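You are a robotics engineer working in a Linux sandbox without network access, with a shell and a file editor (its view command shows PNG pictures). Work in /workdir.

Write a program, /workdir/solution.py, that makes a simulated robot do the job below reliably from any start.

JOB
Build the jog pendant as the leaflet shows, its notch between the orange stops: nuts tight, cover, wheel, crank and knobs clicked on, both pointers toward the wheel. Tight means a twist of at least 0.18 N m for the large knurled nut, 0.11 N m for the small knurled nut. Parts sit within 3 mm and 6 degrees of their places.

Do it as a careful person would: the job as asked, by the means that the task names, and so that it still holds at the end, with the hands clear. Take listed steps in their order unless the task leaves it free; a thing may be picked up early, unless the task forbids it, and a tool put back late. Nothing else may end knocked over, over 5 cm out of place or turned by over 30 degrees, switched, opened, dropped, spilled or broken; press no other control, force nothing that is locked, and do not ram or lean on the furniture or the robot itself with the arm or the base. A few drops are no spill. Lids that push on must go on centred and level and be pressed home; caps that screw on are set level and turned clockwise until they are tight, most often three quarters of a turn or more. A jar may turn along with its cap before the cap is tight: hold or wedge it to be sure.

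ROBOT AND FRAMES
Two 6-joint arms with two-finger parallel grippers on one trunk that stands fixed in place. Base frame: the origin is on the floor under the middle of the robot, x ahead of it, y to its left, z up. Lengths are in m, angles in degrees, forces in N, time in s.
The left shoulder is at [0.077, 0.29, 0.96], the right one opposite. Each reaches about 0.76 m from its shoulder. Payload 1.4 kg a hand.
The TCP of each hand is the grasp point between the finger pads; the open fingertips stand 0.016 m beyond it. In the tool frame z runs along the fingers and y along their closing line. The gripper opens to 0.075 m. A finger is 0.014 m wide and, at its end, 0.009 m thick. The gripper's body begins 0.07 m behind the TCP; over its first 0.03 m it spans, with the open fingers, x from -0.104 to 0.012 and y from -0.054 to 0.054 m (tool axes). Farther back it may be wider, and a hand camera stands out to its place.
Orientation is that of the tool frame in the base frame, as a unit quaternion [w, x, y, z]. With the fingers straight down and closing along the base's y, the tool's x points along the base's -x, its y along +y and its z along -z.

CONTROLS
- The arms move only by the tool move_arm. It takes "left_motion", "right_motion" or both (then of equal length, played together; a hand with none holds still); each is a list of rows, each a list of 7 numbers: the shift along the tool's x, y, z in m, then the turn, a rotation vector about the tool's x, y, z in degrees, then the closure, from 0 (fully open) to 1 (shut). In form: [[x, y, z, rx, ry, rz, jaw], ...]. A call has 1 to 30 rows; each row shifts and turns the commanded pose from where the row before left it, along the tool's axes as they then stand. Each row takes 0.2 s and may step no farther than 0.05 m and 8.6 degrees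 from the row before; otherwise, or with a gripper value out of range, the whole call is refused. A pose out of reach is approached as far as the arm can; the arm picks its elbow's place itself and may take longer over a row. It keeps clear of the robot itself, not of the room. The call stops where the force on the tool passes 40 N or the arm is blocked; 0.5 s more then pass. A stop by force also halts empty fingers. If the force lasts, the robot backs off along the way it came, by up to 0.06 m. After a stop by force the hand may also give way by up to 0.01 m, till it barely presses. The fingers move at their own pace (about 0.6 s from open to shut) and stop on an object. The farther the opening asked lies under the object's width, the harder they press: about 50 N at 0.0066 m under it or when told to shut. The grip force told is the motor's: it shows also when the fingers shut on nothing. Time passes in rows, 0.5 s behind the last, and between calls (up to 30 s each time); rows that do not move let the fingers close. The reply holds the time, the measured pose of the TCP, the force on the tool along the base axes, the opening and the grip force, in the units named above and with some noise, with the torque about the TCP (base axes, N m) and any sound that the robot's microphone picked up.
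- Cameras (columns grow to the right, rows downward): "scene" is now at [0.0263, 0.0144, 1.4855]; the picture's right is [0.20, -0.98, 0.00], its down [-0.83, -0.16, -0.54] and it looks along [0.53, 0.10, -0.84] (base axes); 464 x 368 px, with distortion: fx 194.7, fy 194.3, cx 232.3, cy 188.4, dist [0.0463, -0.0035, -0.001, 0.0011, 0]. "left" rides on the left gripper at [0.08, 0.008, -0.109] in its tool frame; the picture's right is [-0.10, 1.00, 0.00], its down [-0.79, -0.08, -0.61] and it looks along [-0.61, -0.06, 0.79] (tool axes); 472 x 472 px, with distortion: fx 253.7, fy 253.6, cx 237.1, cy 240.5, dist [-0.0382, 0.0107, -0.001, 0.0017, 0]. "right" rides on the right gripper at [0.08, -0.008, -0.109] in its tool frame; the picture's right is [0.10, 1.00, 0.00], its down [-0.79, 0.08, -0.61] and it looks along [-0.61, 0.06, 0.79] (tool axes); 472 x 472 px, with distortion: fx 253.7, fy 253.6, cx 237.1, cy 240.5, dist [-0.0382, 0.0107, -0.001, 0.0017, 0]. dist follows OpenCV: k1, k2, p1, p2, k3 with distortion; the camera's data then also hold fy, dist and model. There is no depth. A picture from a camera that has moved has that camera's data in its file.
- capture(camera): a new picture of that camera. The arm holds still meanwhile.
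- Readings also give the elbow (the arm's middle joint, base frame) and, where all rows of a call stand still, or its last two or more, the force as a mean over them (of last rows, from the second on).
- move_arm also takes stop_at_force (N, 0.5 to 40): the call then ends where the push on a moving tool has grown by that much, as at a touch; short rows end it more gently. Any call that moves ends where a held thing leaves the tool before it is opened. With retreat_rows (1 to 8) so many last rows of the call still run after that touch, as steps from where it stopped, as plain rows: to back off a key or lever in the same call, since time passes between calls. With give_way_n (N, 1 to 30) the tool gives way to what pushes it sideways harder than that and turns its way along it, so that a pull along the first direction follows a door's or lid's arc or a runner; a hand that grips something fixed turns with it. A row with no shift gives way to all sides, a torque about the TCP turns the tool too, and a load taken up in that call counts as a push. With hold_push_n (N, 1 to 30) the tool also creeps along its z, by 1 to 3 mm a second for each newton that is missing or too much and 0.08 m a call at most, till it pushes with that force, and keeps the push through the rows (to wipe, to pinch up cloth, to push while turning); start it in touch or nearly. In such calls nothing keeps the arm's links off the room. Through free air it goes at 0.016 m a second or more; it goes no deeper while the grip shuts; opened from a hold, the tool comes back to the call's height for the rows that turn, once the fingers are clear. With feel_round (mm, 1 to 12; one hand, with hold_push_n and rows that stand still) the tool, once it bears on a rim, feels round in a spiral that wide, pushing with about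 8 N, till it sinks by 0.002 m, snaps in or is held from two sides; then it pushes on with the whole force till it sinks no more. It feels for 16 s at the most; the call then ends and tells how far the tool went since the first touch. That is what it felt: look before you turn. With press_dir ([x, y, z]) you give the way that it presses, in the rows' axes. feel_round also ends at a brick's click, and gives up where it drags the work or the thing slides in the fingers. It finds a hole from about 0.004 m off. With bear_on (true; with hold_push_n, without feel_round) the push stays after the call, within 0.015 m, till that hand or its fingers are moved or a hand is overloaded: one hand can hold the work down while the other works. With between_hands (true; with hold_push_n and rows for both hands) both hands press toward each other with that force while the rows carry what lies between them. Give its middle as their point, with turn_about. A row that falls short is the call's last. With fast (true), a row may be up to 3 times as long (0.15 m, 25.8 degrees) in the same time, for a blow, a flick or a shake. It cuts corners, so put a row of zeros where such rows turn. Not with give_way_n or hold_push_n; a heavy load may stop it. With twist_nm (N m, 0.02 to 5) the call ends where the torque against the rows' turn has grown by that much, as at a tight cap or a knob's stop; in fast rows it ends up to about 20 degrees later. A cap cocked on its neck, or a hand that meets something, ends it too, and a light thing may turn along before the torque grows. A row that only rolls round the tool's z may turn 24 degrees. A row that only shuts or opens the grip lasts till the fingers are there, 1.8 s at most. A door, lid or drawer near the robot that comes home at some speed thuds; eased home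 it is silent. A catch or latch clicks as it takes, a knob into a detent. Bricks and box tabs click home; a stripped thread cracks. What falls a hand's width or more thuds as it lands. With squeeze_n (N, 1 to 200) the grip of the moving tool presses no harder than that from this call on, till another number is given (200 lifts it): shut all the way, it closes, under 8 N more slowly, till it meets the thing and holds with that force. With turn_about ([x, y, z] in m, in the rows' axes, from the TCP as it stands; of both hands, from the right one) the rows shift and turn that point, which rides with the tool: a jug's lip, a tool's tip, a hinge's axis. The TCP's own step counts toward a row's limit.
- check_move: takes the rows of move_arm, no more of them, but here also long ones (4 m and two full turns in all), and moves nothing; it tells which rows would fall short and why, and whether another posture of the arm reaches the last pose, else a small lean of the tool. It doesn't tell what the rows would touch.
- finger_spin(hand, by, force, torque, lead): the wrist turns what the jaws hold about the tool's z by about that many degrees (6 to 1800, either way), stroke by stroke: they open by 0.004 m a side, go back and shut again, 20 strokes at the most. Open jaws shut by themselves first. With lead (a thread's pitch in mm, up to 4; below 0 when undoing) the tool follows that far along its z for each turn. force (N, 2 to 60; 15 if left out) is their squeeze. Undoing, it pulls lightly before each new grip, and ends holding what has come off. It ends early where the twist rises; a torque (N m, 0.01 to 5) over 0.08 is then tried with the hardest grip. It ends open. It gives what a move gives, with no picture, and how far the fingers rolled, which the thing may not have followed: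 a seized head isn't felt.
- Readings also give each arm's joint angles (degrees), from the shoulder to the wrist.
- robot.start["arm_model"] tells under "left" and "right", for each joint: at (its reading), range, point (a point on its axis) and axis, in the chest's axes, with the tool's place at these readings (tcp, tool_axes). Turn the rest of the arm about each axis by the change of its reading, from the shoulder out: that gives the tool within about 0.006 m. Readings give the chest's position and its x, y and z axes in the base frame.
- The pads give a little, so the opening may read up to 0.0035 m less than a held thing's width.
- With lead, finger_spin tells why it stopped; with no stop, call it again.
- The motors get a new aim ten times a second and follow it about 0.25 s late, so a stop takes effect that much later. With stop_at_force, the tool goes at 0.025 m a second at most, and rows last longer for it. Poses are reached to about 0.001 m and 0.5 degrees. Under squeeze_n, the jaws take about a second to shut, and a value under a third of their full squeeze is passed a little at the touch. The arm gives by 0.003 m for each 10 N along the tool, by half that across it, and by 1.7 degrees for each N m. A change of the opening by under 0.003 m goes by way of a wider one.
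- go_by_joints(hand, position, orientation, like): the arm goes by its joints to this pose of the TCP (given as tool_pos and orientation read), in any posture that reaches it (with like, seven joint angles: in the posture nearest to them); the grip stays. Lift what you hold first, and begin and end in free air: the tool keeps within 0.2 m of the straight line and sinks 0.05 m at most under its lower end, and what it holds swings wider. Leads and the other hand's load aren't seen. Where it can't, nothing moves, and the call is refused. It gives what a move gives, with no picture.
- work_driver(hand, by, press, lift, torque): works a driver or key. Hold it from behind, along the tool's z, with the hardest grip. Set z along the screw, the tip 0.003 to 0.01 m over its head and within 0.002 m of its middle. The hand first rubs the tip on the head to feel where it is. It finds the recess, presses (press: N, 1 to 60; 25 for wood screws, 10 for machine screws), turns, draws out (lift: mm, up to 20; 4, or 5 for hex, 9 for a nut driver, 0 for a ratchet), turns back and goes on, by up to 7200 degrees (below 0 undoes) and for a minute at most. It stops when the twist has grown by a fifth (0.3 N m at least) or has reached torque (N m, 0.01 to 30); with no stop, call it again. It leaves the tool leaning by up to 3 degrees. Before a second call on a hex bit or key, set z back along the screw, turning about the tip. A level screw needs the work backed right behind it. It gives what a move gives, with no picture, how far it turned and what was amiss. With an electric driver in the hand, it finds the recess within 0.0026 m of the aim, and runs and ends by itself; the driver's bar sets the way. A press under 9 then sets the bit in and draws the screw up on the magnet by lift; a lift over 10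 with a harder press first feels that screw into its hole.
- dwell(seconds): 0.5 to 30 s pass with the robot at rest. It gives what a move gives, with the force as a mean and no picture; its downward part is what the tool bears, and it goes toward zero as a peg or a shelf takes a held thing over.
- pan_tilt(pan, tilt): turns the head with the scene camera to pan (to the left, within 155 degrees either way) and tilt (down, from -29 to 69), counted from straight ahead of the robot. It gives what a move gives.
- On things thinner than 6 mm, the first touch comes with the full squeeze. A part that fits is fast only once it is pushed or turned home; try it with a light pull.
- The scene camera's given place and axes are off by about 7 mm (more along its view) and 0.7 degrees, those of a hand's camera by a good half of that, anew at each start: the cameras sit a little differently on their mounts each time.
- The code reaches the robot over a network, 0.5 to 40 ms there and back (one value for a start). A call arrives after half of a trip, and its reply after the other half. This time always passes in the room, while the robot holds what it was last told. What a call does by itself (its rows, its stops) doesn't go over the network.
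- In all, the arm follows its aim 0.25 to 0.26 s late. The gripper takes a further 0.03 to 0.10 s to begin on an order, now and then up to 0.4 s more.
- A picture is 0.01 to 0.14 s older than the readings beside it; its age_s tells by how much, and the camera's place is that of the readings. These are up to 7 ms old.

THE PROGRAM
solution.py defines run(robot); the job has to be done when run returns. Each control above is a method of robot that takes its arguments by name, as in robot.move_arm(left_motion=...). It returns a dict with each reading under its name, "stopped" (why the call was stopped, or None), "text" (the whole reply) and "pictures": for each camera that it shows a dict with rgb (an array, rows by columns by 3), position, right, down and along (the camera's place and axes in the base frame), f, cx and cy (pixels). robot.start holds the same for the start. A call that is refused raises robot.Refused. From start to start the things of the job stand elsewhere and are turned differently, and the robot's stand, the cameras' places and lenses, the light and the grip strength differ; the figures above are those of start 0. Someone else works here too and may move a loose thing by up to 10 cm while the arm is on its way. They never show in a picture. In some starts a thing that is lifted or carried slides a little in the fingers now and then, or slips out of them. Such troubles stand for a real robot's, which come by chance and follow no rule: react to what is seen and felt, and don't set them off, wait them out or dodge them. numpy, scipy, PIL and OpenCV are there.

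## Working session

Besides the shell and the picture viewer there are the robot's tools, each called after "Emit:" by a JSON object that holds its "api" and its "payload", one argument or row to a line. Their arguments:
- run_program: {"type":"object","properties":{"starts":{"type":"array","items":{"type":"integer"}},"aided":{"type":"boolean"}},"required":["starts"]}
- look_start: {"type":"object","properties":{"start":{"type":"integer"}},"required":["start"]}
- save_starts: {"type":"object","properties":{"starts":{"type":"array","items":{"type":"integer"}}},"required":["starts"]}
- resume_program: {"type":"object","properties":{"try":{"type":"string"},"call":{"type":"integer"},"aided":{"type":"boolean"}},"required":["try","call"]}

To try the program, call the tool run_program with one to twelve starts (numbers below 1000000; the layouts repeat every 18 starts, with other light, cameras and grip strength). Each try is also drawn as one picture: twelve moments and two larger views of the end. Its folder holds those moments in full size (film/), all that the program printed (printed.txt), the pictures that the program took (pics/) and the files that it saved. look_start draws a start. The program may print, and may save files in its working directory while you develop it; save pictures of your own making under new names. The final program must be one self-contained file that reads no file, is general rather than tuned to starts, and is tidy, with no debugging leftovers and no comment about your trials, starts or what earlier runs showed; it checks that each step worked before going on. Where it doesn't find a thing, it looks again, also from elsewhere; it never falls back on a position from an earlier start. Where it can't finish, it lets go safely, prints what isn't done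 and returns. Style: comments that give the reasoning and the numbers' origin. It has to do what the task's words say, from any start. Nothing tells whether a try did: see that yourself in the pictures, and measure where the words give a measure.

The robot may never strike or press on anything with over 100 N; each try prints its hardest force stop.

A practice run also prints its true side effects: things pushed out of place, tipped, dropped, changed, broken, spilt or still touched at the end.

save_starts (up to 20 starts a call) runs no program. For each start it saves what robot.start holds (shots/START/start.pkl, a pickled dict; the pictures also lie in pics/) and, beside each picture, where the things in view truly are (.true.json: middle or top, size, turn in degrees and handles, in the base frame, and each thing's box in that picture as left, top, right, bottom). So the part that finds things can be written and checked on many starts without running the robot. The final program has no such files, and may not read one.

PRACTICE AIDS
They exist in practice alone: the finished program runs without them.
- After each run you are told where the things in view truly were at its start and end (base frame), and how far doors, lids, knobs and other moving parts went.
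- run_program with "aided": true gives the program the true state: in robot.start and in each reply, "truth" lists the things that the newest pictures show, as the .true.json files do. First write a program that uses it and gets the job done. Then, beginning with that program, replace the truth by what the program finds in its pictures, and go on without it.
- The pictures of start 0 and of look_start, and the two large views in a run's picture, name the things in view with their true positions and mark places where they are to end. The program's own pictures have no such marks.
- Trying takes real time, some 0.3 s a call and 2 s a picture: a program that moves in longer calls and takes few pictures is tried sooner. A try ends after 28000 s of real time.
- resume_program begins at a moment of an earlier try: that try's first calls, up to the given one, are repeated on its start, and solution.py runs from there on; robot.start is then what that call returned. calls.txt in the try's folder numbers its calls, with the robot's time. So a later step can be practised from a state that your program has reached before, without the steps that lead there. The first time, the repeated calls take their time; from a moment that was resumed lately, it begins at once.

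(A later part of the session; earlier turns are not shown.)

```bash
cd /workdir && sed -n 1,330p src/h_job.py
```

```text
# ---------------------------------------------------------------------------
# The job.
# ---------------------------------------------------------------------------

class Seat:
    """Where a part belongs: on which earlier part, at which place of that, and how it gets there.

    entries: heights above the seat at which it starts to go over or into something, the last the tight one.
    stiffness: the lean of the hand that counts as a slight drawback.
    clicks: whether it has to be pressed home.
    twist: for a nut, the torque (N m) that makes it tight.
    patience: the cost of going there directly above which the part is rather laid down on the way.
    """

    def __init__(self, name, kind, parent, at, entries, stiffness=15, clicks=False, twist=None, patience=4):
        self.name, self.kind, self.parent, self.at = name, kind, parent, vec(*at)
        self.entries, self.stiffness, self.clicks, self.twist, self.patience = entries, stiffness, clicks, twist, patience


SEATS = [
    Seat("shell", SHELL, "cradle", (0, 0, 14.3), [8.6]),
    Seat("board", BOARD, "shell", (BOARD_X + 0.3, 0, 7.3), [10.2]),
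    Seat("near switch", SWITCH, "board", (SWITCH_XS[0] - BOARD_X, 0, BOARD_TOP), [4.5]),
    Seat("far switch", SWITCH, "board", (SWITCH_XS[1] - BOARD_X, 0, BOARD_TOP), [4.5]),
    Seat("encoder", ENCODER, "board", (ENCODER_X - BOARD_X, 0, BOARD_TOP), [4.5]),
    Seat("gland", GLAND, "shell", (-84.8, 0, 4.8), [13], 40),
    Seat("cover", COVER, "shell", (0, 0, 18.1), [36, 17], 8, clicks=True),
    Seat("ring", RING, "encoder", (0, 0, 22.1), [24.3, 14.3]),
    Seat("near nut", SMALL_NUT, "near switch", (0, 0, 25.3), [14.5], twist=0.11),
    Seat("far nut", SMALL_NUT, "far switch", (0, 0, 25.3), [14.5], twist=0.11),
    Seat("large nut", LARGE_NUT, "encoder", (0, 0, 31.1), [14.8], twist=0.18),
    Seat("wheel", WHEEL, "encoder", (0, 0, 37), [9], 10, clicks=True),
    Seat("near knob", KNOB, "near switch", (0, 0, 31.2), [8.8], 8, clicks=True),
    Seat("far knob", KNOB, "far switch", (0, 0, 31.2), [8.8], 8, clicks=True),
    Seat("crank", CRANK, "wheel", (0, -15, 5.7), [8], 25, clicks=True, patience=20),    # it is hard to stand it up
]
FLOORS = (0, 13, 24, 45)        # what a stray part may lie on: the mat, the cover or cradle, the board, the pendant
# What is least sure is how far a held part is from the camera, so later tries aim this much farther or nearer.
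AIMS = (0, 0, 0, 1, -1, 0, 2, -2, 0.6, -0.6, 0, 3, -3, 1.5, -1.5, 0, 0.6, -0.6, 1, -1)


class Job(Bench):
    def __init__(self, robot):
        super().__init__(robot)
        self.seated = {"cradle": self.cradle}
        self.turned = {}        # for each nut, how far the hand has turned it
        self.tight = set()
        self.last_seen = {}     # for each kind, where one was lost sight of
        self.mishaps = 0        # in the present step

    def place_of(self, seat):
        parent = self.seated[seat.parent]
        yaw = yaw_of(self.seated.get("shell", parent).T if parent.kind is not BOARD else parent.T)
        return pose(parent.T[:3, 3] + rot(Z * (yaw_of(parent.T) if parent.kind.turn == 360 else 0)) @ seat.at, yaw=yaw)

    # --- Finding a thing

    def refit(self, views, thing, prior, reach=3.0, mean=None):
        """Correct the thing's pose from the views, and return the fit."""
        fit = locate(views, thing.kind.shape, [thing.T], prior, reach, self.bodies(thing), mean=mean)
        dbg("refit", thing.kind.name, fit.support, fit.T[:3, 3], fit=fit, view=views[0], quiet=True)
        if fit.plausible:
            thing.T = fit.T
        return fit

    def nearer_arm(self, point):
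        return min(self.arms, key=lambda arm: np.linalg.norm(point - arm.shoulder))

    def inspect(self, thing, arm):
        """Look at the thing closely from two sides; tells whether it is still there."""
        views = self.look_at(arm, thing.middle, 205 + thing.kind.radius / 2, (-35, 35))
        if views:
            seen = examine(views[::-1], thing.kind, thing.T, self.bodies(thing), 9)
            dbg("inspect", thing.kind.name, seen.quality, gap(seen.T, thing.T), "tilt", tilt_of(seen.T), seen.middle, view=views[-1])
            if seen.quality > 0.29:
                thing.T, thing.quality = trued(views, seen, self.bodies(thing)), seen.quality
                return True
        self.things.remove(thing)
        return False

    def search(self, kind, near):
        """Look again for a thing: round where it last was, then over the whole mat from changing places."""
        if near is not None:
            views = []
            for dx, dy in ((0, 0), (70, 60), (70, -60), (-70, 60), (-70, -60)):
                target = near * (1, 1, 0) + (dx, dy, 0)
                views += self.look_at(self.nearer_arm(target), target, 250, [dy / 3])
                if len(views) in (1, 3, 5):
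                    self.take_stock(views, near[:2] - 170, near[:2] + 170, (0,) if len(views) < 5 else FLOORS)
                    if kind not in self.missing():
                        return
        for shift, turn in (((0, 0), 25), ((40, 45), -25), ((-30, -40), 0)):
            if self.loose(kind):
                return
            self.survey(shift, turn, (0,) if turn > 0 else FLOORS)

    def fetch(self, kind):
        """A loose thing of the kind, freshly seen."""
        for _ in range(4):
            if not self.loose(kind) or kind in self.last_seen:
                self.search(kind, self.last_seen.pop(kind, None))
            if not self.loose(kind):
                break
            thing = min(self.loose(kind), key=lambda thing: np.linalg.norm(thing.middle))
            if self.inspect(thing, self.nearer_arm(thing.middle + Y * -40)):
                return thing
            self.search(kind, thing.middle)
            for found in self.loose(kind):
                if np.linalg.norm(found.middle - thing.middle) < 8:
                    return found
        raise Trouble(f"the {kind.name} was not found")

    # --- Taking and leaving

    def descend(self, arm, measure, height, last, about=None):
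        """Come down from a height over a goal to the last height, steering by pictures.

        measure() takes a picture and tells the nudge that leads to the goal. Friction leaves the arm a little off
        its command at each stop, so each picture is heeded less than the one before; and while the hand is
        not in line at the last height, it bobs, which frees the joints.
        """
        for k in range(9):
            miss = measure() + np.r_[Z * height, 0, 0, 0]
            aside, askew = np.linalg.norm(miss[:2]), np.linalg.norm(miss[3:])
            dbg("  descend", height, miss)
            if aside > 25 or askew > 25:
                raise Trouble("a part is not where it was thought to be")
            if height <= last and k > 0 and (aside < 0.7 + 0.12 * k and askew < 1 + 0.2 * k or k == 8):
                return miss
            miss *= max(0.4, 1 / (1 + 0.7 * k))
            lower = max(last, height - 5) if height > last + 8 else last
            if height > last:
                arm.creep(miss + np.r_[Z * (lower - height), 0, 0, 0], about=about)
            else:
                arm.creep(miss + np.r_[Z * 5, 0, 0, 0], -Z * 5, about=about)
            height = lower

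    def ease_off(self, arm):
        """Take the load off the hand, which would else spring when it lets go."""
        arm.creep(gap(shifted(arm.tool(), -Z * 2), arm.aimed()))

    def touch_down(self, arm):
        """Lower the hand till it no longer follows and bears down with more than the joints' friction accounts for."""
        for _ in range(6):
            before = arm.tool()[2, 3]
            arm.creep(-Z * 4)
            if before - arm.tool()[2, 3] < 1.6 and arm.push() > 3:
                return

    def pick(self, thing, errand):
        arm, kind = errand.arm, thing.kind
        flat = tilt_of(thing.T) < 3 and thing.T[2, 3] < 3.5
        arm.jaws(errand.opening, squeeze_n=200)

        def measure(touching=False):
            # A picture tells a thing's distance to only 2 mm; the height of the mat, where known, tells it better.
            view = self.look(arm)
            floor, doubt = (lowest_tip(arm.tool()), 0.7) if touching else (0, 1.2 if view.anchored else 3)
            mean = pose(np.r_[thing.T[:2, 3], floor], yaw=yaw_of(thing.T)) if flat else None
            prior = spread(4, 4, doubt, 0.6, 0.6, 4) if flat else spread(4, 4, 2, 2, 2, 3)
            if not self.refit([view], thing, prior, 6, mean).plausible and \
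                    self.refit([view], thing, spread(8, 8, 8, 2, 2, 4), 16).quality < 0.3:
                raise Trouble(f"the {kind.name} is no longer where it was")
            return gap(thing.T @ errand.grasp, arm.tool())

        tips = lowest_tip(thing.T @ errand.grasp, errand.opening) - (thing.T[2, 3] if flat else 0)
        hover, thin = min(thing.corners[:, 2].max() - tips, 16) + 4, flat and tips < 1
        self.travel(arm, shifted(thing.T @ errand.grasp, Z * (hover + 8)))
        miss = self.descend(arm, measure, hover + 8, hover)
        if thin:
            arm.creep(-Z * (hover + 1 - miss[2]))
            self.touch_down(arm)
        else:
            arm.creep(-Z * (hover - 3 - miss[2]))
            for _ in range(3):
                miss = measure()
                if abs(miss[2]) < 1.2:
                    break
                arm.creep(miss * (0.4, 0.4, 1, 0, 0, 0))
        miss = measure(thin)
        dbg("down", miss, "tips", lowest_tip(arm.tool()), arm.push())
        if np.linalg.norm(miss[:2]) > 4.5:
            raise Trouble(f"the fingers are not round the {kind.name}")

        arm.jaws(0)
        dbg("grip", arm.opening(), errand.width)
        # The pads give by up to 3.5 mm; a thing that is taken askew may turn till it lies flat against them.
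        if not -max(4.5, errand.rough * errand.width / 2) < arm.opening() - errand.width < 1.4:
            arm.jaws(errand.opening)
            raise Trouble(f"the fingers did not get the {kind.name} properly")
        hold = inv(arm.tool()) @ thing.T
        arm.held, arm.hold = thing, shifted(hold, -Y * apply(hold, apply(errand.grasp, Z * TIP))[1])
        arm.width = min(errand.width, arm.opening() + 3.5)
        self.check_hold(arm, self.look(arm), fresh=True)
        arm.creep(Z * (10 + 9 * thin))
        self.check_hold(arm, self.look(arm), fresh=True)

    def check_hold(self, arm, view, slide=4 * Z, fresh=False):
        """See how the thing sits in the fingers now, and tell how well the picture shows it there.

        It can only move in the pads' plane, in which the camera lies too. A picture tells a move across its sight
        well and one along it badly, so the move is taken to lie along the slide that is likeliest.
        """
        thing, tool = arm.held, view.cam @ inv(arm.mount)
        if not arm.grips():
            raise Trouble(f"the {thing.kind.name} has slipped out of the fingers")
        closing, large = tool[:3, 1], thing.kind.radius > 40
        across = unit(cross(closing, thing.middle - view.eye))
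        way = unit(0.5 * across + (slide - closing * (slide @ closing)) * (slide @ across))
        prior = spread(3, 0.35, 1.5 if large else 0.15, *((1.5, 2, 3) if fresh else (0.7, 4, 0.7)),
                       axes=np.column_stack([way, closing, cross(way, closing)]))
        bodies = self.bodies(thing)
        starts = [nudged(thing.T, np.r_[way * far, closing * tip])
                  for far in np.arange(-10.5, 11, 1.5) for tip in ((-6, -3, 0, 3, 6) if large else (0,))]
        fit = locate([view], thing.kind.shape, starts, prior, 0.8, bodies, mean=thing.T, search=3)
        # The first sights are against the plain mat. Later ones are against clutter, and must be clearly better.
        stay = fit_edges([view], [(thing.kind.shape, pose())], thing.T, 1e4 * prior, bodies, 3).support
        moved = np.linalg.norm(gap(fit.T, thing.T)[:3])
        dbg("hold", fit.support, stay, gap(inv(tool) @ fit.T, arm.hold), "open", arm.opening(), view=view)
        if fit.support > max(0.36, stay + 0.01 * moved + (-0.02 if fresh or large else 0.05)):
            thing.T, stay = fit.T, fit.support
        thing.T = trued([view], thing, bodies)
        arm.hold = inv(tool) @ thing.T
        return stay

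    def release(self, arm, gap=2.5):
        thing = arm.held
        self.ease_off(arm)
        thing.T = arm.tool() @ arm.hold
        arm.jaws(arm.opening() + 2 * gap + 2)
        arm.held = None
        return thing

    def put_down(self, errand):
        arm = errand.arm
        self.travel(arm, shifted(errand.goal, Z * 10) @ inv(arm.hold))
        self.check_hold(arm, self.look(arm))
        arm.creep(-Z * 17)
        thing = self.release(arm, 4)
        thing.T = on_mat(thing.kind, thing.T)
        arm.creep(Z * 15)

    # --- Fitting

    def follow_assembly(self, view):
        """The parts have play in the cradle; see where they are now."""
        parts = [thing for thing in self.things if thing.fixed and thing is not self.cradle]
        if parts and view.anchored:
            fit = fit_edges([view], [thing.body for thing in parts], pose(), spread(0.2, 0.2, 0.01, 0.01, 0.01, 0.1),
                            self.bodies(*parts), 3)
            for thing in parts:
                thing.T = fit.T @ thing.T

    def offset(self, arm, seat, turn):
        """Take a picture, and tell the nudge that would bring the held part to its seat."""
        view = self.look(arm)
        self.check_hold(arm, view)
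        self.follow_assembly(view)
        dbg("offset", view.anchored, self.place_of(seat)[:3, 3], quiet=True)
        return gap(self.place_of(seat) @ pose(yaw=turn), arm.held.T)

    def sight_of(self, arm):
        """The direction in which the camera sees the held part."""
        return unit(arm.held.middle - apply(arm.tool(), arm.mount[:3, 3]))

    def is_home(self, arm, seat, miss):
        """Whether the held part is in its seat. Of a small one a picture tells the direction well, the distance badly."""
        if arm.held.kind.radius > 40:
            return miss[2] > -1.5 and np.linalg.norm(miss[:2]) < 2
        sight = self.sight_of(arm)
        along = miss[:3] @ sight
        return along < max(3.2, 0.4 * seat.entries[-1]) and np.linalg.norm(miss[:3] - along * sight) < 1.9

    def shove(self, arm, seat, measure, toward, clicks):
        """Coax a part that stands on something into its seat, and press it till it clicks; returns the miss that is left."""
        # On a chamfer, a harder push that leans toward the seat slides it in. A part that is nearer to the
        # camera than it seems would look just the same, so the push leans that way as well.
        pressed = np.r_[6 * unit(toward[:2] + 0.6 * unit(self.sight_of(arm)[:2])), -14]
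        arm.creep(pressed)
        while seat.clicks and self.link.clicks <= clicks and arm.push() < 17 and pressed[2] > -40 \
                and measure()[2] > 2.5 - seat.entries[-1]:
            step = np.r_[-0.5 * pressed[:2], -10]
            arm.creep(step)
            pressed = pressed + step
            dbg("pressed", seat.name, arm.push())
        arm.creep(-pressed, pace=5)
        miss = measure()
        dbg("shoved", seat.name, miss, arm.push())
        return miss

    def insert(self, seat, errand):
        """Take the held part to its seat and put it in, lifting it and aiming anew as long as it lands on the rim.

        The heights are those commanded. The arm is soft: it bears down with 0.5 N for each mm that it is held up.
        """
        arm, turn = errand.arm, yaw_of(inv(self.place_of(seat)) @ errand.goal)
        height, clicks = seat.entries[0] + 12, self.link.clicks

        def measure():
            return self.offset(arm, seat, turn)

        def home(miss):
            return self.link.clicks > clicks if seat.clicks else self.is_home(arm, seat, miss)

        self.travel(arm, shifted(errand.goal, Z * height) @ inv(arm.hold))
        for entry, floor in zip(seat.entries, [entry + 3 for entry in seat.entries[1:]] + [-7]):
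            for hop, farther in enumerate(AIMS):
                aim = np.r_[farther * unit(self.sight_of(arm)[:2]), 0, 0, 0, 0]
                if hop % 5 == 0:
                    height = entry + 3 - self.descend(arm, lambda: measure() + aim, height, entry + 3, arm.hold)[2]
                else:
                    arm.creep((mend + aim) * (1, 1, 0, 1, 1, 1) + (0, 0, 2, 0, 0, 0), -Z * 7, about=arm.hold)
                    height = entry + 3
                arm.creep(Z * (entry - 4 - height), pace=1)
                height = max(floor, entry - 11.5)
                arm.creep(Z * (height - entry + 4))
                miss = measure()
                dbg("landed", seat.name, hop, miss, arm.push())
                mend = 0.5 * (miss + aim) - aim     # half of where it lands is chance
                entered = entry > 6 and -miss[2] < entry - 3        # less than that is within the error of a picture
                if entered and height > floor:
                    arm.creep(Z * (floor - height))
                    height, miss = floor, measure()
                    dbg("entered", seat.name, hop, miss, arm.push())
                if entered and (floor > 0 or home(miss)):
                    break
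                if floor < 0 and (entered or home(miss) or hop % 3 == 2 and np.linalg.norm(miss[:2] + aim[:2]) < 3.5):
                    if home(self.shove(arm, seat, measure, miss + aim, clicks)):
```

```bash
cd /workdir && sed -n 331,640p src/h_job.py
```

```text
                        break
                arm.creep(Z * (entry + 8 - height))
                height = entry + 8
            else:
                raise Trouble(f"the {seat.name} does not go into its place")
        return turn

    def two_views(self, arm, target):
        """A picture from where the hand is, and one from well round to the side."""
        first = self.look(arm)
        turn = wrap(yaw_of(arm.tool() @ pose(yaw=180)) - arm.bearing(target))
        return [first] + self.look_at(arm, target, 185, [turn - 70 if turn > 0 else turn + 70], above=12)

    def measure_seated(self, views, thing, place):
        """The thing's pose as the views show it near its place, as a miss, and how well they show it."""
        self.follow_assembly(views[-1])
        thing.T = place
        quality = self.refit(views[::-1], thing, spread(2, 2, 3, 4, 4, 4), 4).quality
        thing.T = trued(views, thing, self.bodies(thing))
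        dbg("seated", thing.kind.name, quality, gap(thing.T, place), thing.T[:3, 3], [v.anchored for v in views], view=views[-1])
        return gap(thing.T, place), quality

    def confirm(self, seat, arm, turn):
        """Let go, and see from two sides whether the part sits in its place."""
        thing = self.release(arm)
        arm.creep(Z * 15)
        views = self.two_views(arm, thing.middle)
        place = self.place_of(seat) @ pose(yaw=turn)
        miss, quality = self.measure_seated(views, thing, place)
        level = np.linalg.norm(miss[3:5]) < (12 if seat.twist else 5) and abs(miss[5]) < 5
        if not seat.clicks and not (quality > 0.25 and level and np.linalg.norm(miss[:2]) < 2 and miss[2] < 2.8):
            raise Trouble(f"the {seat.name} does not sit in its place")
        thing.T = pose(place[:3, 3] + 0.7 * miss[:3] * (1, 1, 0), yaw=yaw_of(thing.T))
        thing.fixed, self.seated[seat.name] = True, thing

    def neighbours(self, thing):
        """The loose parts that lie on the thing, and those that lie within a finger's room of it."""
        riders, beside = [], []
        for other in self.things:
            if other is not thing and other.kind.grips and not other.fixed:
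                skin = apply(other.T, other.kind.skin)
                gaps = [thing.kind.shape.distance(apply(inv(thing.T), skin - Z * drop)).min() for drop in (0, 3, 6, 10)]
                if min(gaps) < 0 and other.middle[2] > max(thing.middle[2], other.kind.middle[2]) + 1.5:
                    riders.append(other)
                elif gaps[0] < 25:
                    beside.append(other)
        return riders, beside

    def shift(self, thing, errand):
        dbg("relay", thing.kind.name, errand.arm.side, errand.cost, errand.goal[:3, 3], yaw_of(errand.goal))
        self.pick(thing, errand)
        self.put_down(errand)

    def clear_away(self, things):
        """Take one of the things to a free place; tells whether that changed anything."""
        for thing in things:
            if not self.inspect(thing, self.nearer_arm(thing.middle)):
                return True
            planner = Planner(self, thing)
            errand = planner.aside(self.arms[0]) or planner.aside(self.arms[1])
            if errand:
                self.shift(thing, errand)
                return True
        return False

    def mount(self, seat):
        """Fit one part. Where no grasp suits both ends of its way, it is first laid down somewhere handier."""
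        for relays in range(6):
            thing = self.fetch(seat.kind)
            riders, beside = self.neighbours(thing)
            if self.clear_away(riders):
                continue
            if riders and self.mishaps < 3:     # in the end it is lifted all the same, and what lies on it slides off
                raise Trouble(f"the {riders[0].kind.name} lies on the {seat.kind.name}")
            planner, place = Planner(self, thing), self.place_of(seat)
            goals = [(0, place @ pose(yaw=yaw)) for yaw in range(0, 360, seat.kind.turn or 15)]
            errand = planner.best(goals, seat.entries[0] + 12, seat.stiffness)
            dbg("direct", errand and errand.cost)
            if errand is None or errand.cost > seat.patience + 6 * relays:
                detour = planner.aside(self.nearer_arm(place[:3, 3]))
                if detour and (errand is None or detour.cost + 2 < errand.cost):
                    self.shift(thing, detour)
                    continue
            if errand:
                dbg("errand", seat.name, errand.arm.side, errand.cost, "yaw", yaw_of(thing.T @ errand.grasp @ pose(yaw=180)), "lean", 180 - tilt_of(errand.grasp), "open", errand.opening)
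                self.pick(thing, errand)
                self.confirm(seat, errand.arm, self.insert(seat, errand))
                return
            if not self.clear_away(beside):
                break
        raise Trouble(f"no arm can take the {seat.kind.name} to its place")

    # --- The nuts

    THREAD = 3.0        # a nut slides down to this far above its end, and the pitch is 1 mm
    STROKE = 40.0       # each way; farther round, a finger would meet the neighbouring nut

    @staticmethod
    def nut_grip(foot, yaw):
        """The grip on a nut that comes down on the point foot; the lower corner of the fingertips stays just above that.

        Leaning by 15 degrees puts the wrist over the nut, so that the arm's large joints hardly move in a stroke,
        and lifts the backs of the fingers over the neighbouring shaft.
        """
        return hand_pose(foot + Z * 5.5, yaw, 15) @ pose(Z * (3 - TIP))

    def wrench(self, foot):
        """The arm, and the middle yaw of its strokes, that best turn a nut there."""
        options = []
        for arm, middle in itertools.product(self.arms, (0, -8, 8)):
            joints = [arm.solve(self.nut_grip(foot, middle + self.STROKE * k / 2)) for k in range(-2, 3)]
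            if all(q is not None for q in joints):
                options.append((abs(middle) / 8 + max(0, 55 - min(q[2] for q in joints)) / 5, arm.side, arm, middle))
        if not options:
            raise Trouble("no arm can turn the nut")
        return min(options, key=lambda option: option[:2])[2:]

    def stroke(self, arm, nut, foot, yaws, squeeze, twist):
        """Grip the nut, turn it through the yaws and let go; returns the last yaw, and whether the twist ended it."""
        width = 2 * nut.kind.radius
        arm.jaws(0, squeeze_n=squeeze)
        if abs(arm.opening() - width) > 3:
            raise Trouble(f"the fingers did not get the {nut.kind.name}")
        stopped = arm.trace([self.nut_grip(foot, yaw) for yaw in yaws[1:]], twist_nm=twist)
        yaw = yaw_of(arm.aimed() @ pose(yaw=180))
        dbg("stroke", squeeze, yaws[0] - yaw, "twist", arm.twist(), vec(*arm.read("contact_force")), arm.opening(), stopped and stopped[:60], tr(self, "nut"))
        arm.jaws(width + 8, squeeze_n=200)
        return yaw, "torque" in str(stopped)

    def tighten(self, seat):
        """Run the nut down its thread by strokes of the wrist, and pull it tight."""
        nut, foot = self.seated[seat.name], self.place_of(seat)[:3, 3] - Z * self.THREAD
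        (arm, middle), trim, stops = self.wrench(foot), np.zeros(3), 0
        yaw = middle + self.STROKE

        def measure():
            self.look(arm)
            return gap(self.nut_grip(foot, yaw), arm.tool())

        arm.jaws(2 * nut.kind.radius + 8, squeeze_n=200)
        self.travel(arm, shifted(self.nut_grip(foot, yaw), Z * 25))
        self.descend(arm, measure, 25, 15)
        arm.creep(-Z * 15)
        for _ in range(32):
            turned = self.turned.get(seat.name, 0)
            nut.T = shifted(self.place_of(seat), -Z * min(self.THREAD, turned / 400))
            # The last part is turned slowly, since the arm runs on for 0.3 s after a stop, and too much twist
            # would wrench the cover off. The pads then need 1 N of squeeze for each 0.011 N m, and some to spare.
            last = turned > 1000 or stops
            yaws = middle + (np.linspace(30, -30, 31) if last else np.linspace(self.STROKE, -self.STROKE, 11))
            if abs(yaw - yaws[0]) > 1:
                arm.trace([self.nut_grip(foot + trim, yaw + share * (yaws[0] - yaw))
                           for share in (0.1, 0.3, 0.55, 0.78, 0.93, 1)], fast=True)
            yaw = yaws[0]
            for _ in range(3):
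                miss = measure()[:3]
                dbg("  nut miss", miss, trim, arm.push())
                trim = np.clip(trim + 0.3 * miss, -4, 4)
                if np.linalg.norm(miss) < (3 if last else 4.5):
                    break
                arm.follow([self.nut_grip(foot + trim + share * miss, yaw) for share in (0.7, 0)], 2.5)
            yaw, stopped = self.stroke(arm, nut, foot + trim, yaws, 90 * seat.twist + 15 if last else 15, seat.twist + 0.04)
            self.turned[seat.name] = turned + yaws[0] - yaw
            # It is tight when a fresh grip meets the twist at once. Before its three turns that is doubted longer.
            stops = stops + 1 if stopped and yaws[0] - yaw < 25 else int(stopped)
            if stops >= (2 if turned > 1050 else 4):
                break
        else:
            raise Trouble(f"the {seat.name} does not get tight")
        arm.creep(Z * 22)
        down = shifted(self.place_of(seat), -Z * self.THREAD)
        miss, quality = self.measure_seated(self.two_views(arm, foot), nut, down)
        nut.T = down
        if quality > 0.25 and miss[2] > 2:
            raise Trouble(f"the {seat.name} is not down")
        self.tight.add(seat.name)

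    # --- Checking and mending

    def amiss(self, seats):
        """Look the pendant over from three sides; returns those of the seats whose parts do not show in their places."""
        middle = self.seated["cover"].middle
        views, faulty = self.look_at(self.nearer_arm(middle), middle + (0, 0, 15), 215, (-45, 0, 45)), []
        for seat in seats:
            thing, place = self.seated[seat.name], shifted(self.place_of(seat), -Z * self.THREAD * (seat.name in self.tight))
            miss, quality = self.measure_seated(views, thing, place) if views else (None, 0)
            if quality < 0.2 or np.linalg.norm(miss[:2]) > 3 or abs(miss[2]) > 4 or abs(miss[5]) > 6:
                faulty.append(seat)
        return faulty

    def visit(self, thing, grasps, width, opening):
        """Bring a hand to the easiest of these poses in the frame of a part of the pendant; returns the arm."""
        planner = Planner(self, thing)
        efforts = [(planner.effort(arm, thing.T @ grasp, width, (2,), 40), arm, thing.T @ grasp)
                   for grasp in grasps for arm in self.arms]
        efforts = [(effort[0], arm, tool) for effort, arm, tool in efforts if effort]
        if not efforts:
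            raise Trouble(f"no arm can get at the {thing.kind.name}")
        arm, tool = min(efforts, key=lambda effort: effort[0])[1:]
        arm.jaws(opening, squeeze_n=200)
        self.travel(arm, shifted(tool, Z * 30))
        self.descend(arm, lambda: self.look(arm) and gap(tool, arm.tool()), 30, 22)
        arm.creep(-Z * 22)
        return arm

    def sprung(self):
        """Whether fewer parts are clicked on than have been."""
        return self.link.clicks < sum(seat.clicks for seat in SEATS if seat.name in self.seated)

    def mend(self):
        """A part has sprung off. Fit it anew if it has left its place; else press all clicked parts on again."""
        tops = [seat for seat in SEATS if seat.clicks and seat.name in self.seated and seat.kind is not COVER]
        for seat in self.amiss(tops) if tops else []:
            self.seated.pop(seat.name).fixed = False
        cover = self.seated["cover"]
        for x in (-30, 30) if not tops else ():      # gripping cover and shell at once squares them
            arm = self.visit(cover, [hand_pose((x, 0, -6), 0, lean) @ pose(-Z * TIP) for lean in (0, 15, 30)], 58, 70)
            arm.jaws(0, squeeze_n=20)
            arm.jaws(70, squeeze_n=200)
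        targets = [(self.seated[seat.name], [0], [0]) for seat in tops if seat.name in self.seated]
        for thing, xs, ys in targets + [(cover, xs, (-22, 0, 22)) for xs in ((10, -27), (-27, -64))]:
            if self.sprung():
                arm = self.visit(thing, [hand_pose(spot, yaw, lean) @ pose(-Z * TIP) for lean in (0, 15)
                                         for spot in grid(xs, ys, [thing.kind.height + 1]) for yaw in range(-90, 91, 45)], 0, 0)
                arm.creep(-Z * 25)
                arm.creep(Z * 35)
        if self.sprung():
            raise Trouble("a part has sprung off and does not click on again")

    # --- The whole

    def let_go(self):
        """After a mishap: set down what a hand still holds, and note what it has lost."""
        for arm in self.arms:
            thing = arm.held
            if thing and arm.grips():
                self.ease_off(arm)
                arm.creep(Z * 25)
                planner = Planner(self, thing)
                errand = planner.onward(arm, planner.free_places(self.arms[0])) or planner.onward(arm, planner.free_places(arm))
                if errand:
                    self.put_down(errand)
                    continue
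            if thing:
                thing.T, arm.held = arm.tool() @ arm.hold, None
                self.things.remove(thing)
                self.last_seen[thing.kind] = thing.middle
            arm.jaws(max(arm.span, min(arm.opening() + 8, FULL_OPENING)), squeeze_n=200)

    def attempt(self, step, *arguments):
        """Do the step, starting it afresh after each mishap."""
        for self.mishaps in range(8):
            try:
                if self.mishaps:
                    self.let_go()
                return step(*arguments)
            except Trouble as trouble:
                dbg("TROUBLE", trouble)
                last_trouble = trouble
                if self.last_goal:
                    self.shunned.append((*self.last_goal, 20 if isinstance(trouble, Bump) else 2))
        raise last_trouble

    def undone(self):
        return [seat for seat in SEATS if seat.name not in (self.tight if seat.twist else self.seated)]

    def build(self):
        """Go through the leaflet's steps; returns the seats whose parts look wrong in the end."""
        if self.room is None:
            self.attempt(self.find_cradle)
            self.attempt(self.survey)
        for _ in range(2 * len(SEATS) + 6):
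            for seat in self.undone()[:1]:
                self.attempt(self.tighten if seat.name in self.seated else self.mount, seat)
                checkpoint(self, seat.name + (" tight" if seat.name in self.tight else " on"))
                dbg("DONE", seat.name, self.link.clicks, tr(self, "nut", "cover", "knob", "wheel", "crank"))
                if self.sprung():
                    self.attempt(self.mend)
        return self.attempt(self.amiss, [seat for seat in SEATS[5:] if seat.name in self.seated])     # those that show

    def leave(self):
        """Set down what is held and take the hands away, as far as that can be done."""
        with contextlib.suppress(Trouble):
            self.attempt(self.let_go)
        for arm in self.arms:
            with contextlib.suppress(Trouble):
                self.attempt(self.park, arm)


def run(robot):
    job, faulty = Job(robot), []
    BENCH[:] = [job]  # dbg
    try:
        faulty = job.build()
    except Trouble as trouble:
        print(f"Stopped, because {trouble}.")
    finally:
        job.leave()
    if job.undone():
        print("Not done: " + ", ".join(seat.name for seat in job.undone()) + ".")
    if faulty:
        print("Fitted, but not seen in the right place: " + ", ".join(seat.name for seat in faulty) + ".")
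    if not job.undone() and not faulty:
        print("The pendant is built.")
```

```bash
cd /workdir && cat src/f_bench.py src/g_plan.py src/z_dev.py
```

```text
# ---------------------------------------------------------------------------
# The bench: what lies where, and moving over it.
# ---------------------------------------------------------------------------

EXTENT = (-220, -500), (350, 500)       # the part of the bench, round the cradle, that the arms can reach


class Bench:
    def __init__(self, robot):
        self.link = Link(robot)
        self.arms = [Arm(self.link, side) for side in ("left", "right")]
        self.cradle = Thing(CRADLE, pose())
        self.cradle.fixed = True
        self.things = [self.cradle]
        self.room = None        # a map of the distance from what is known to be free of walls and the leaflet
        self.mat = None         # the points of a grid at which the mat showed
        self.edges = None       # its lowest and highest x and y
        self.last_goal = None   # the arm that moved last, and where to
        self.shunned = []       # such pairs that led to trouble, each with a cost

    def bodies(self, *but):
        return [thing.body for thing in self.things if thing not in but]

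    def loose(self, kind):
        return [thing for thing in self.things if thing.kind is kind and not thing.fixed]

    def missing(self):
        return [kind for kind in LOOSE_KINDS
                for _ in range(kind.count - sum(thing.kind is kind for thing in self.things))]

    # --- Looking

    def look(self, arm):
        """A picture, with its camera's pose tied to the cradle where enough of that shows."""
        arm.drift = pose()
        view, tool, covariance = arm.view(), arm.tool(), arm.uncertainty()
        if arm.held:
            arm.held.T = tool @ arm.hold
        fixed = [thing for thing in self.things if thing.fixed]
        bodies, doubt = self.bodies(*fixed), np.sqrt(np.trace(covariance[:3, :3]))
        if len(view.edges([thing.body for thing in fixed], bodies)[0]) > 50:
            fit = locate([view], CRADLE.shape, [pose()], np.linalg.inv(covariance), 2 * doubt + 2, bodies, mean=pose(),
                         search=10 if len(arm.sightings) < 6 else 5, riders=[thing.body for thing in fixed[1:]])
            if fit.quality > 0.44:
                view.anchored = True
                if not arm.held and all(np.abs(q - arm.joints()).max() > 8 for q, _, _ in arm.sightings):
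                    arm.learn(inv(tool) @ fit.T, fit.information)
                view.cam = inv(fit.T) @ view.cam
                arm.drift = inv(fit.T) @ tool @ inv(arm.tool())
            dbg("look", arm.side, fit=fit, off=gap(view.cam @ inv(arm.mount), tool), quiet=True)
        dbg("look ", view=view, quiet=True)
        if arm.held:
            arm.held.T = arm.tool() @ arm.hold
        return view

    def vantage(self, arm, target, distance, turn=0.0, above=18.0):
        """A pose from which the camera sees the target that many degrees above the fingers, or None.

        As far as reach and room demand it, the hand leans, turns less, or keeps off the side of the bench.
        """
        sight = rot(Y * above) @ unit(Z * TIP - arm.mount[:3, 3])
        options = itertools.product((0, 10, 20, 30, 40), (1, 0.5, 0), (0, 30, 60, 90))
        for lean, share, aside in sorted(options, key=lambda option: np.dot(option, (1 / 12, -2, 1 / 25))):
            R = hand_pose(Z, arm.bearing(target) + share * turn, lean)[:3, :3]
            tool = pose(target - Y * aside * np.sign(target[1]) - R @ (distance * sight + arm.mount[:3, 3]), R)
            if self.overshoot(tool, arm.opening()) < 0 and self.misgivings(arm, tool) < 10 and \
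                    self.clearance(self.hand(arm, tool)) > 15 and arm.solve(tool) is not None:
                return tool
        return None

    def look_at(self, arm, target, distance, turns, above=18.0):
        views, last = [], None
        for turn in turns:
            tool = self.vantage(arm, target, distance, turn, above)
            if tool is not None and (last is None or np.linalg.norm(gap(tool, last)) > 10):
                self.travel(arm, tool)
                views.append(self.look(arm))
                last = tool
        return views

    def find_cradle(self):
        """Make the cradle the origin. The hands start a good 0.2 m over the bench, and the head looks at it."""
        head = told_camera(self.link.state["pictures"]["scene"])
        for arm in self.arms:
            start = arm.tool()
            aim = apply(head, Z * (start[2, 3] - 220 - head[2, 3]) / head[2, 2])
            for x, y in ((-150, 0), (-270, 0), (-200, 130), (-200, -130), (-50, 0)):
                lookouts = [hand_pose((aim[0] + x - 2 * lean, aim[1] + y, start[2, 3]), 0, lean) for lean in (0, 15, 30)]
                for lookout in [T for T in lookouts if arm.solve(T) is not None][:1]:
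                    self.clear_way(arm)
                    arm.move(lookout)
                    fit = find_cradle(arm.view())
                    dbg("cradle", fit.quality, fit.T[:3, 3], tilt_of(fit.T))
                    if fit.quality > 0.4:
                        seen = inv(arm.tool()) @ fit.T
                        for each in self.arms:
                            each.base = inv(pose(fit.T[:3, 3], yaw=yaw_of(fit.T)))
                        arm.learn(seen, fit.information)
                        return
        raise Trouble("the cradle was not found")

    def calibrate(self, arm):
        """Learn the arm's errors from views of the cradle, and return these."""
        views, outward = [], 1 if arm.side == "left" else -1
        for x, distance, turn in ((0, 330, 0), (-20, 270, 0), (20, 260, -45), (0, 250, 45), (-30, 230, 90), (50, 230, 0)):
            tool = self.vantage(arm, X * x, distance, outward * turn)
            if tool is None:
                continue
            self.travel(arm, tool)
            if not views:
                arm.measure_mount()
            if not arm.sightings:
                fit = find_cradle(arm.view())
                if fit.quality < 0.4:
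                    continue
                arm.learn(inv(arm.tool()) @ fit.T, fit.information)
            views.append(self.look(arm))
        if len(arm.sightings) < 3:
            raise Trouble(f"the {arm.side} hand's camera did not get a good sight of the cradle")
        return views

    def note_mat(self, views):
        """Where the mat shows, the bench is free of walls and the leaflet; so is the floor between it and the robot."""
        plan = Plan(views, *EXTENT)
        region, (x, y) = plan.mat_region(), np.moveaxis(plan.grid, -1, 0)
        self.mat = plan.grid[::6, ::6][region[::6, ::6]]
        self.edges = plan.grid[region].min(axis=0), plan.grid[region].max(axis=0)
        free = np.maximum.accumulate(region[::-1])[::-1]
        free |= (x < x[region].min()) & (y < self.arms[0].shoulder[1] + 90)
        self.room = cv2.distanceTransform(np.uint8(~free), cv2.DIST_L2, 5) * Plan.CELL

    def outside(self, points):
        """How far the points lie outside the free room, seen from above."""
        cells = np.clip((points[..., :2] - EXTENT[0]) / Plan.CELL, 0, np.array(self.room.shape) - 1).astype(int)
        return self.room[cells[..., 0], cells[..., 1]]

    def survey(self, shift=(0, 0), turn=0.0, floors=(0,)):
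        """Look over the whole mat, each arm over its own side, and take stock."""
        views = []
        for arm, side in zip(self.arms, (1, -1)):
            if len(arm.sightings) < 3:
                views += self.calibrate(arm)
                self.note_mat(views)
            for x, y in ((150, 60), (-30, 90), (-30, 210), (150, 190), (140, 310), (-30, 320)):
                views += self.look_at(arm, vec(x + shift[0], side * y + shift[1], 0), 260, [turn - side * 15])
                if y > 150:
                    self.note_mat(views)
        self.take_stock(views, *EXTENT, floors)

    def take_stock(self, views, low, high, floors=(0,)):
        """Forget the things that the views show to be gone, and add the missing ones that they show."""
        for thing in [thing for thing in self.things if not thing.fixed and not any(a.held is thing for a in self.arms)]:
            bodies = self.bodies(thing)
            good = best_views(views, thing.kind, thing.T, bodies, 2, least=0.6)
            if good and not locate(good, thing.kind.shape, [thing.T], PROPPED, 6, bodies).plausible:
                dbg("gone", thing.kind.name, thing.middle)
                self.things.remove(thing)
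        if self.missing() and views:
            plan = Plan(views, low, high)
            # Things may overhang the mat's edge, but those on the leaflet beyond it are only drawings.
            plan.region = (self.outside(plan.grid) < 25) & (plan.grid[..., 0] > self.edges[0][0] - 30)
            found = identify(plan, self.missing(), self.things, floors)
            self.things += found
            dbg("found", *[f"{t.kind.name[-5:]} {t.quality:.2f}" for t in found], "| missing", *[k.name for k in self.missing()])

    # --- Keeping clear

    def hand(self, arm, tool):
        """Points on the gripper and on what it holds, were the tool there."""
        points = hand_points(arm.opening())
        if arm.held:
            points = np.vstack([points, apply(arm.hold, arm.held.kind.skin)])
        return apply(tool, points)

    def clearance(self, points, *but):
        """How far the points stay from the things, up to 30 mm."""
        least, low = 30.0, points[points[:, 2] < 130]
        for thing in self.things:
            if thing not in but and not any(arm.held is thing for arm in self.arms):
                local = (low - thing.T[:3, 3]) @ thing.T[:3, :3]
                local = local[((local > thing.kind.shape.low - least) & (local < thing.kind.shape.high + least)).all(axis=1)]
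                if len(local):
                    least = min(least, thing.kind.shape.distance(local).min())
        return least

    def overshoot(self, tool, opening):
        """How far the hand and wrist would stand out of the room they are allowed."""
        if self.room is None:
            return -1.0
        points = apply(tool, np.vstack([BULK, finger_points(round(opening))]))
        # The leaflet leans back; but the tray of the machine to the right, which is 140 mm higher than
        # the bench, begins within 30 mm of the mat.
        allowed = np.minimum(15 + 0.25 * points[:, 2], 60)
        right = points[:, 1] < self.edges[0][1]
        allowed[right] = np.where(points[right, 2] < 165, 20, np.where(points[right, 0] < 50, 200, 20))
        # The wall is 65 mm left of the mat, and the wrist's motors stand out by 85 mm toward it.
        wall = max(points[:, 1].max(), apply(tool, WRIST)[1] + 80) - (self.edges[1][1] + 45)
        return max((self.outside(points) - allowed).max(), wall)

    def misgivings(self, arm, tool):
        """The cost of working where, and as, this arm has met trouble before."""
        return sum(cost for other, T, cost in self.shunned if other is arm and
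                   np.linalg.norm(gap(T, tool)[:2]) < 20 + cost and np.linalg.norm(gap(T, tool)[3:]) < 8 + cost / 2)

    def clear_way(self, arm):
        """Park the other arm, high up before its shoulder."""
        for other in self.arms:
            if other is not arm:
                self.park(other)

    def park(self, arm):
        other_side = 0 if arm.side == "left" else -40
        rest = arm.base @ hand_pose(arm.pivots[0] + arm.errors[6:] + (170, other_side, 30))
        if np.linalg.norm(arm.tool()[:3, 3] - rest[:3, 3]) > 40:
            if arm.sightings:
                self.travel(arm, rest, alone=False)
            else:
                arm.move(rest)

    def raised(self, arm, tool, level, inward):
        """The pose lifted till hand and load are at that level and drawn off the bench's sides, with its joint angles."""
        sideways = np.clip(tool[1, 3], inward - 360, 360 - inward) - tool[1, 3] if inward else 0
        return arm.within_reach(shifted(tool, vec(0, sideways, max(0.0, level - self.hand(arm, tool)[:, 2].min()))))

    def travel(self, arm, goal, alone=True):
        """Up, over and down to the goal, no higher than needed: what slips out then falls least."""
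        if alone:
            self.clear_way(arm)
        start, options, self.last_goal = arm.tool(), [], (arm, goal)
        limit = max(0, *[self.overshoot(T, arm.opening()) for T in (start, goal)]) + 5
        for level, inward in itertools.product((20, 35, 50, 70, 90, 120, 175), (0, 110)):
            ends, q = zip(*[self.raised(arm, T, level, inward) for T in (start, goal)])
            way = [pose(ends[0][:3, 3] + t * (ends[1] - ends[0])[:3, 3], arm.model(q[0] + t * (q[1] - q[0]))[0][:3, :3])
                   for t in np.linspace(0, 1, int(np.linalg.norm(gap(*ends)) / 12) + 2)]
            above = [self.raised(arm, T, level, 0)[0] for T in (start, goal)]
            way += [nudged(a, gap(b, a) * t) for a, b in zip(above, ends) for t in (0, 0.25, 0.5, 0.75) if inward]
            fault = max(max(12 - self.clearance(self.hand(arm, T)), self.overshoot(T, arm.opening()) - limit) for T in way)
            options.append((fault, [above[0], *ends, above[1], goal]))
            if fault < 0:
                break
        stops = min(options, key=lambda option: option[0])[1]
        for last, T in zip([start] + stops, stops):
            if np.linalg.norm(gap(T, last)) > 1:
                arm.move(T, pace=28.0 if arm.held else 40.0)


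# ---------------------------------------------------------------------------
# Choosing the arm and the grasp that take a thing from where it is to where it should go.
# ---------------------------------------------------------------------------

@dataclasses.dataclass
class Errand:
    """An arm, its tool's pose in the thing's frame, the width gripped, the opening to come with, and the goal."""

    cost: float
    arm: Arm
    grasp: np.ndarray
    width: float
    opening: float
    rough: bool = False
    goal: np.ndarray = None


def lowest_tip(tool, opening=0.0):
    return apply(tool, [(x, side * (opening / 2 + 9), TIP) for x in (-7, 7) for side in (-1, 1)])[:, 2].min()


def grasps(thing, lean):
    """The grasps with this lean against the thing's own upright: (cost, tool pose in its frame, width)."""
    for tips, width, yaws, cost in thing.kind.grips:
        for yaw in yaws:
            grasp = hand_pose(vec(*tips) + 4 * Z, yaw, lean) @ pose(Z * (4 - TIP))      # about the pads' lower end
            if abs(lean) < 60:
                grasp = shifted(grasp, Z * max(0.0, tips[2] - lowest_tip(grasp)))
            under = 0.3 - lowest_tip(thing.T @ grasp, width + 8)
            if under < 3.5 and (thing.T @ grasp)[2, 2] < -0.5:
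                yield cost, shifted(grasp, thing.T[2, :3] * max(0.0, under)), width


class Planner:
    """Weighs up hand poses for one thing. A cost of 1 is a slight drawback, 10 a real risk."""

    def __init__(self, bench, thing):
        self.bench, self.thing, self.known = bench, thing, {}

    def room_for(self, tool, width, gaps):
        """The opening that leaves the most room on both sides of the fingers, and that room."""
        def room(gap):
            points = apply(tool, hand_points(width + 2 * gap))
            return min(self.bench.clearance(points, self.thing), points[:len(UNDERSIDE), 2].min() + 6)
        shut = room(0) + 1
        return max((min(gap, room(gap), shut), min(width + 2 * gap, FULL_OPENING)) for gap in gaps)

    def effort(self, arm, tool, width, gaps, rise):
        """The cost of working at this pose and of rising from it, with the best opening; None if it can't be."""
        key = (arm.side, width, gaps, *np.round(tool[:3] * (20, 20, 20, 1)).ravel())
            self.known[key] = None
            q = arm.solve(tool, margin=4.0) if abs(wrap(yaw_of(tool @ pose(yaw=180)) - arm.bearing(tool[:3, 3]))) < 135 else None
            if q is not None and arm.solve(shifted(tool, Z * rise), margin=1.0) is not None:
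                room, opening = self.room_for(tool, width, gaps)
                overshoot = self.bench.overshoot(tool, opening)
                if room > 0 and overshoot < 10:
                    cost = (q[5] / 100) ** 4 + (q[5] / 150) ** 2 + ((q[4] - 90) / 35) ** 2 + (max(0, 45 - q[2]) / 20) ** 2
                    cost += (max(0, max(gaps) - room) / 2.5) ** 2 + (max(0, overshoot + 5) / 5) ** 2
                    self.known[key] = cost + self.bench.misgivings(arm, tool), opening

    def best(self, goals, rise, stiffness, rough=False):
        """The cheapest errand to one of the (cost, pose) goals, cheapest first. Leaning by stiffness degrees costs 1."""
        best, upright = None, tilt_of(self.thing.T) < 45
        for lean in sorted([*range(-30, 51, 10), 35, 45] if upright else range(-130, 131, 10), key=abs):
            base, picks = (lean / stiffness) ** 2 if upright else abs(lean) / 30, []
            if best and base >= best.cost:
                break
            for arm, (extra, grasp, width) in itertools.product(self.bench.arms, grasps(self.thing, lean)):
                effort = (rough or extra < ROUGH) and self.effort(arm, self.thing.T @ grasp, width, (3, 4.5, 7), 40)
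                if effort:
                    picks.append(Errand(base + extra + effort[0], arm, grasp, width, effort[1], extra >= ROUGH))
            for pick in sorted(picks, key=lambda pick: pick.cost)[:12]:
                for cost, goal in goals:
                    if best and pick.cost + cost >= best.cost:
                        break
                    effort = self.effort(pick.arm, goal @ pick.grasp, pick.width, (2.5,), rise)
                    if effort and (not best or pick.cost + cost + effort[0] < best.cost):
                        best = dataclasses.replace(pick, cost=pick.cost + cost + effort[0], goal=goal)
        return best

    def onward(self, arm, goals):
        """The cheapest errand to one of the goals for the arm that already holds the thing."""
        grasp, width, errands = inv(arm.hold), arm.width, []
        for cost, goal in goals:
            effort = self.effort(arm, goal @ grasp, width, (4,), 30)
            if effort:
                errands.append(Errand(cost + effort[0], arm, grasp, width, effort[1], goal=goal))
            if len(errands) > 20:
                break
        return min(errands, key=lambda errand: errand.cost, default=None)

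    def free_places(self, fitter):
        """Places on the mat from which the arm called fitter can take the thing upright, as (cost, pose), best first."""
        kind, spots, goals = self.thing.kind, self.bench.mat, []
        on_mat_map = cKDTree(spots)
        far = np.linalg.norm(spots - fitter.shoulder[:2], axis=1)
        costs = np.maximum(0, np.maximum(far - 490, 290 - far)) / 15 + np.linalg.norm(spots - self.thing.T[:2, 3], axis=1) / 200
        others = cKDTree(np.vstack([apply(other.T, other.kind.skin)[:, :2]
                                    for other in self.bench.things if other is not self.thing]))
        inside = np.array([self.bench.clearance(np.array([[*spot, z] for z in (2, 8)]), self.thing) < 1 for spot in spots])
        for yaw in range(0, 360, 15 if kind.radius > 50 else 30):
            corners = apply(pose(yaw=yaw), kind.shape.corners)
            outline = spots[:, None] + np.vstack([halo_of(corners, 0, 30)[:, :2] * share for share in (1, 0.5)])
            free = (others.query(outline)[0].min(axis=1) > (6 if kind.radius > 50 else 14)) & ~inside
            free &= (on_mat_map.query(outline)[0].max(axis=1) < 11) & (costs < 6)
            for k in sorted(np.flatnonzero(free), key=costs.__getitem__)[:12]:
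                twist = max(0, abs(wrap(yaw - fitter.bearing(np.r_[spots[k], 0]))) - 95) / 5 + abs(wrap(yaw)) / 180
                goals.append((costs[k] + twist * (kind.turn == 360), pose(np.r_[spots[k], 0], yaw=yaw)))
        return sorted(goals, key=lambda goal: goal[0])

    def aside(self, fitter):
        return self.best(self.free_places(fitter), 30, 20, rough=True)


# ======================= DEV ONLY =======================
import pickle as _pickle, time as _time, traceback as _tb
class _Rec:
    def __init__(s,robot):
        s._r=robot; s.start=robot.start; s.Refused=robot.Refused; s.log=[('start',{},s._strip(robot.start))]; s.n=0; s.npic=0; s.truth={}
    def _strip(s,r):
        r=dict(r)
        if 'pictures' in r: r['pictures']={c:{k:v for k,v in p.items() if k!='rgb'} for c,p in r['pictures'].items()}
        return r
    def __getattr__(s,name):
        def f(**k):
            r=getattr(s._r,name)(**k); s.log.append((name,k,s._strip(r))); s.n+=1
            if name=='capture': s.npic+=1; r['pictures'][k['camera']]['index']=s.npic
            if 'time_s' in r: s.t=r['time_s']
            extra=[l for l in r.get('text','').split('\n') if not l.startswith(('time_s','left_','right_','chest','head','left joints','right joints','stops so far')) and l.strip()]
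            if extra and name!='capture': dbg('  >>',name,*extra,quiet=True)
            return r
        return f
    t=0
REC=None; MARKS=[]; LINES=[]; VIEWS={}
_view_init=View.__init__
def _vi(s,picture,cam,gripper):
    _view_init(s,picture,cam,gripper); s.index=picture.get('index')
View.__init__=_vi
def _fmt(a):
    if isinstance(a,(float,np.floating)): return '%.2f'%a
    if isinstance(a,np.ndarray): return '['+' '.join('%.1f'%x for x in a.ravel())+']'
    return str(a)
def dbg(*a,quiet=False,view=None,show=(),fit=None,**k):
    line=' '.join(_fmt(x) for x in a)+''.join(f' {n}={_fmt(x)}' for n,x in k.items())
    if fit is not None: line+=' q=%.2f n=%d'%(fit.quality,fit.count)
    if view is not None:
        line+=f' #{view.index}'
        VIEWS[view.index]=dict(cam=view.cam,gripper=[T for _,T in view.gripper],things=[(t.kind.name,t.T.copy()) for t in BENCH[0].things] if BENCH else [])
    if REC is not None: line='%4d %4.0fs '%(REC.n+N0,REC.t)+line
    LINES.append(line)
    if not quiet and LOUD: print(line)
BENCH=[]; N0=0; LOUD=False
def _kind(name): return [k for k in LOOSE_KINDS+[CRADLE] if k.name==name][0]
def _state(b):
    ix=lambda t:None if t is None else b.things.index(t)
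    return dict(n=REC.n+N0,things=[{**t.__dict__,'kind':t.kind.name} for t in b.things],
        arms=[{**{k:v for k,v in a.__dict__.items() if k!='link'},'held':ix(a.held)} for a in b.arms],
        bench={k:v for k,v in b.__dict__.items() if k not in('link','arms','things','cradle','seated','last_goal','shunned')},seated={k:ix(t) for k,t in getattr(b,'seated',{}).items()},clicks=b.link.clicks,state={k:v for k,v in b.link.state.items() if k not in('pictures','truth')})
CHECK={}
def checkpoint(b,name):
    CHECK[name]=_pickle.loads(_pickle.dumps(_state(b))); dbg('CHECKPOINT',name)
def restore(cls,robot,st):
    global N0
    N0=st['n']; b=cls.__new__(cls); b.link=Link(robot); b.link.state={**st['state'],**b.link.state}; b.__dict__.update(st['bench']); b.things=[]; b.last_goal=None; b.shunned=[]; b.link.clicks=st.get('clicks',0); b.__dict__.setdefault('turned',{}); b.__dict__.setdefault('tight',set())
    for d in st['things']:
        t=Thing(_kind(d['kind']),d['T']); t.__dict__.update({**d,'kind':t.kind}); b.things.append(t)
    b.cradle=b.things[0]; b.arms=[]; b.seated={k:b.things[i] for k,i in st['seated'].items()}
    for d in st['arms']:
        a=Arm.__new__(Arm); a.__dict__.update(d); a.link=b.link; a.held=None if d['held'] is None else b.things[d['held']]; b.arms.append(a)
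    BENCH[:]=[b]; return b
def dev_run(robot,main):
    global REC
    REC=_Rec(robot); np.set_printoptions(precision=2,suppress=True,linewidth=200); t0=_time.time(); c0=_time.process_time()
    try: main(REC)
    except Exception: LINES.append(_tb.format_exc()); print(_tb.format_exc().strip().split("\n")[-1][:200])
    _pickle.dump(dict(n0=N0,log=REC.log,marks=MARKS,views=VIEWS,check=CHECK),open('rec.pkl','wb')); open('log.txt','w').write('\n'.join(LINES)+'\n')
    print('real %.0f cpu %.0f'%(_time.time()-t0,_time.process_time()-c0))
def tr(b,*names):
    o=[]; T=b.link.state.get('truth',[]); c=[t for t in T if 'cradle' in t['name']]
    if c: tr.c=np.array(c[0]['centre'])*(1000,1000,0)+(0,0,740)
    for t in T:
        if any(n in t['name'] for n in names) and t['centre'][2]>.765 and hasattr(tr,'c'): o+=[t['name'][-5:],(np.array(t['centre'])*1000-tr.c).round(),wrap(t['yaw']+90),t['tilt']]
    return ' '.join(_fmt(x) for x in o).replace('.00','').replace('.0 ',' ').replace('.0]',']')
```

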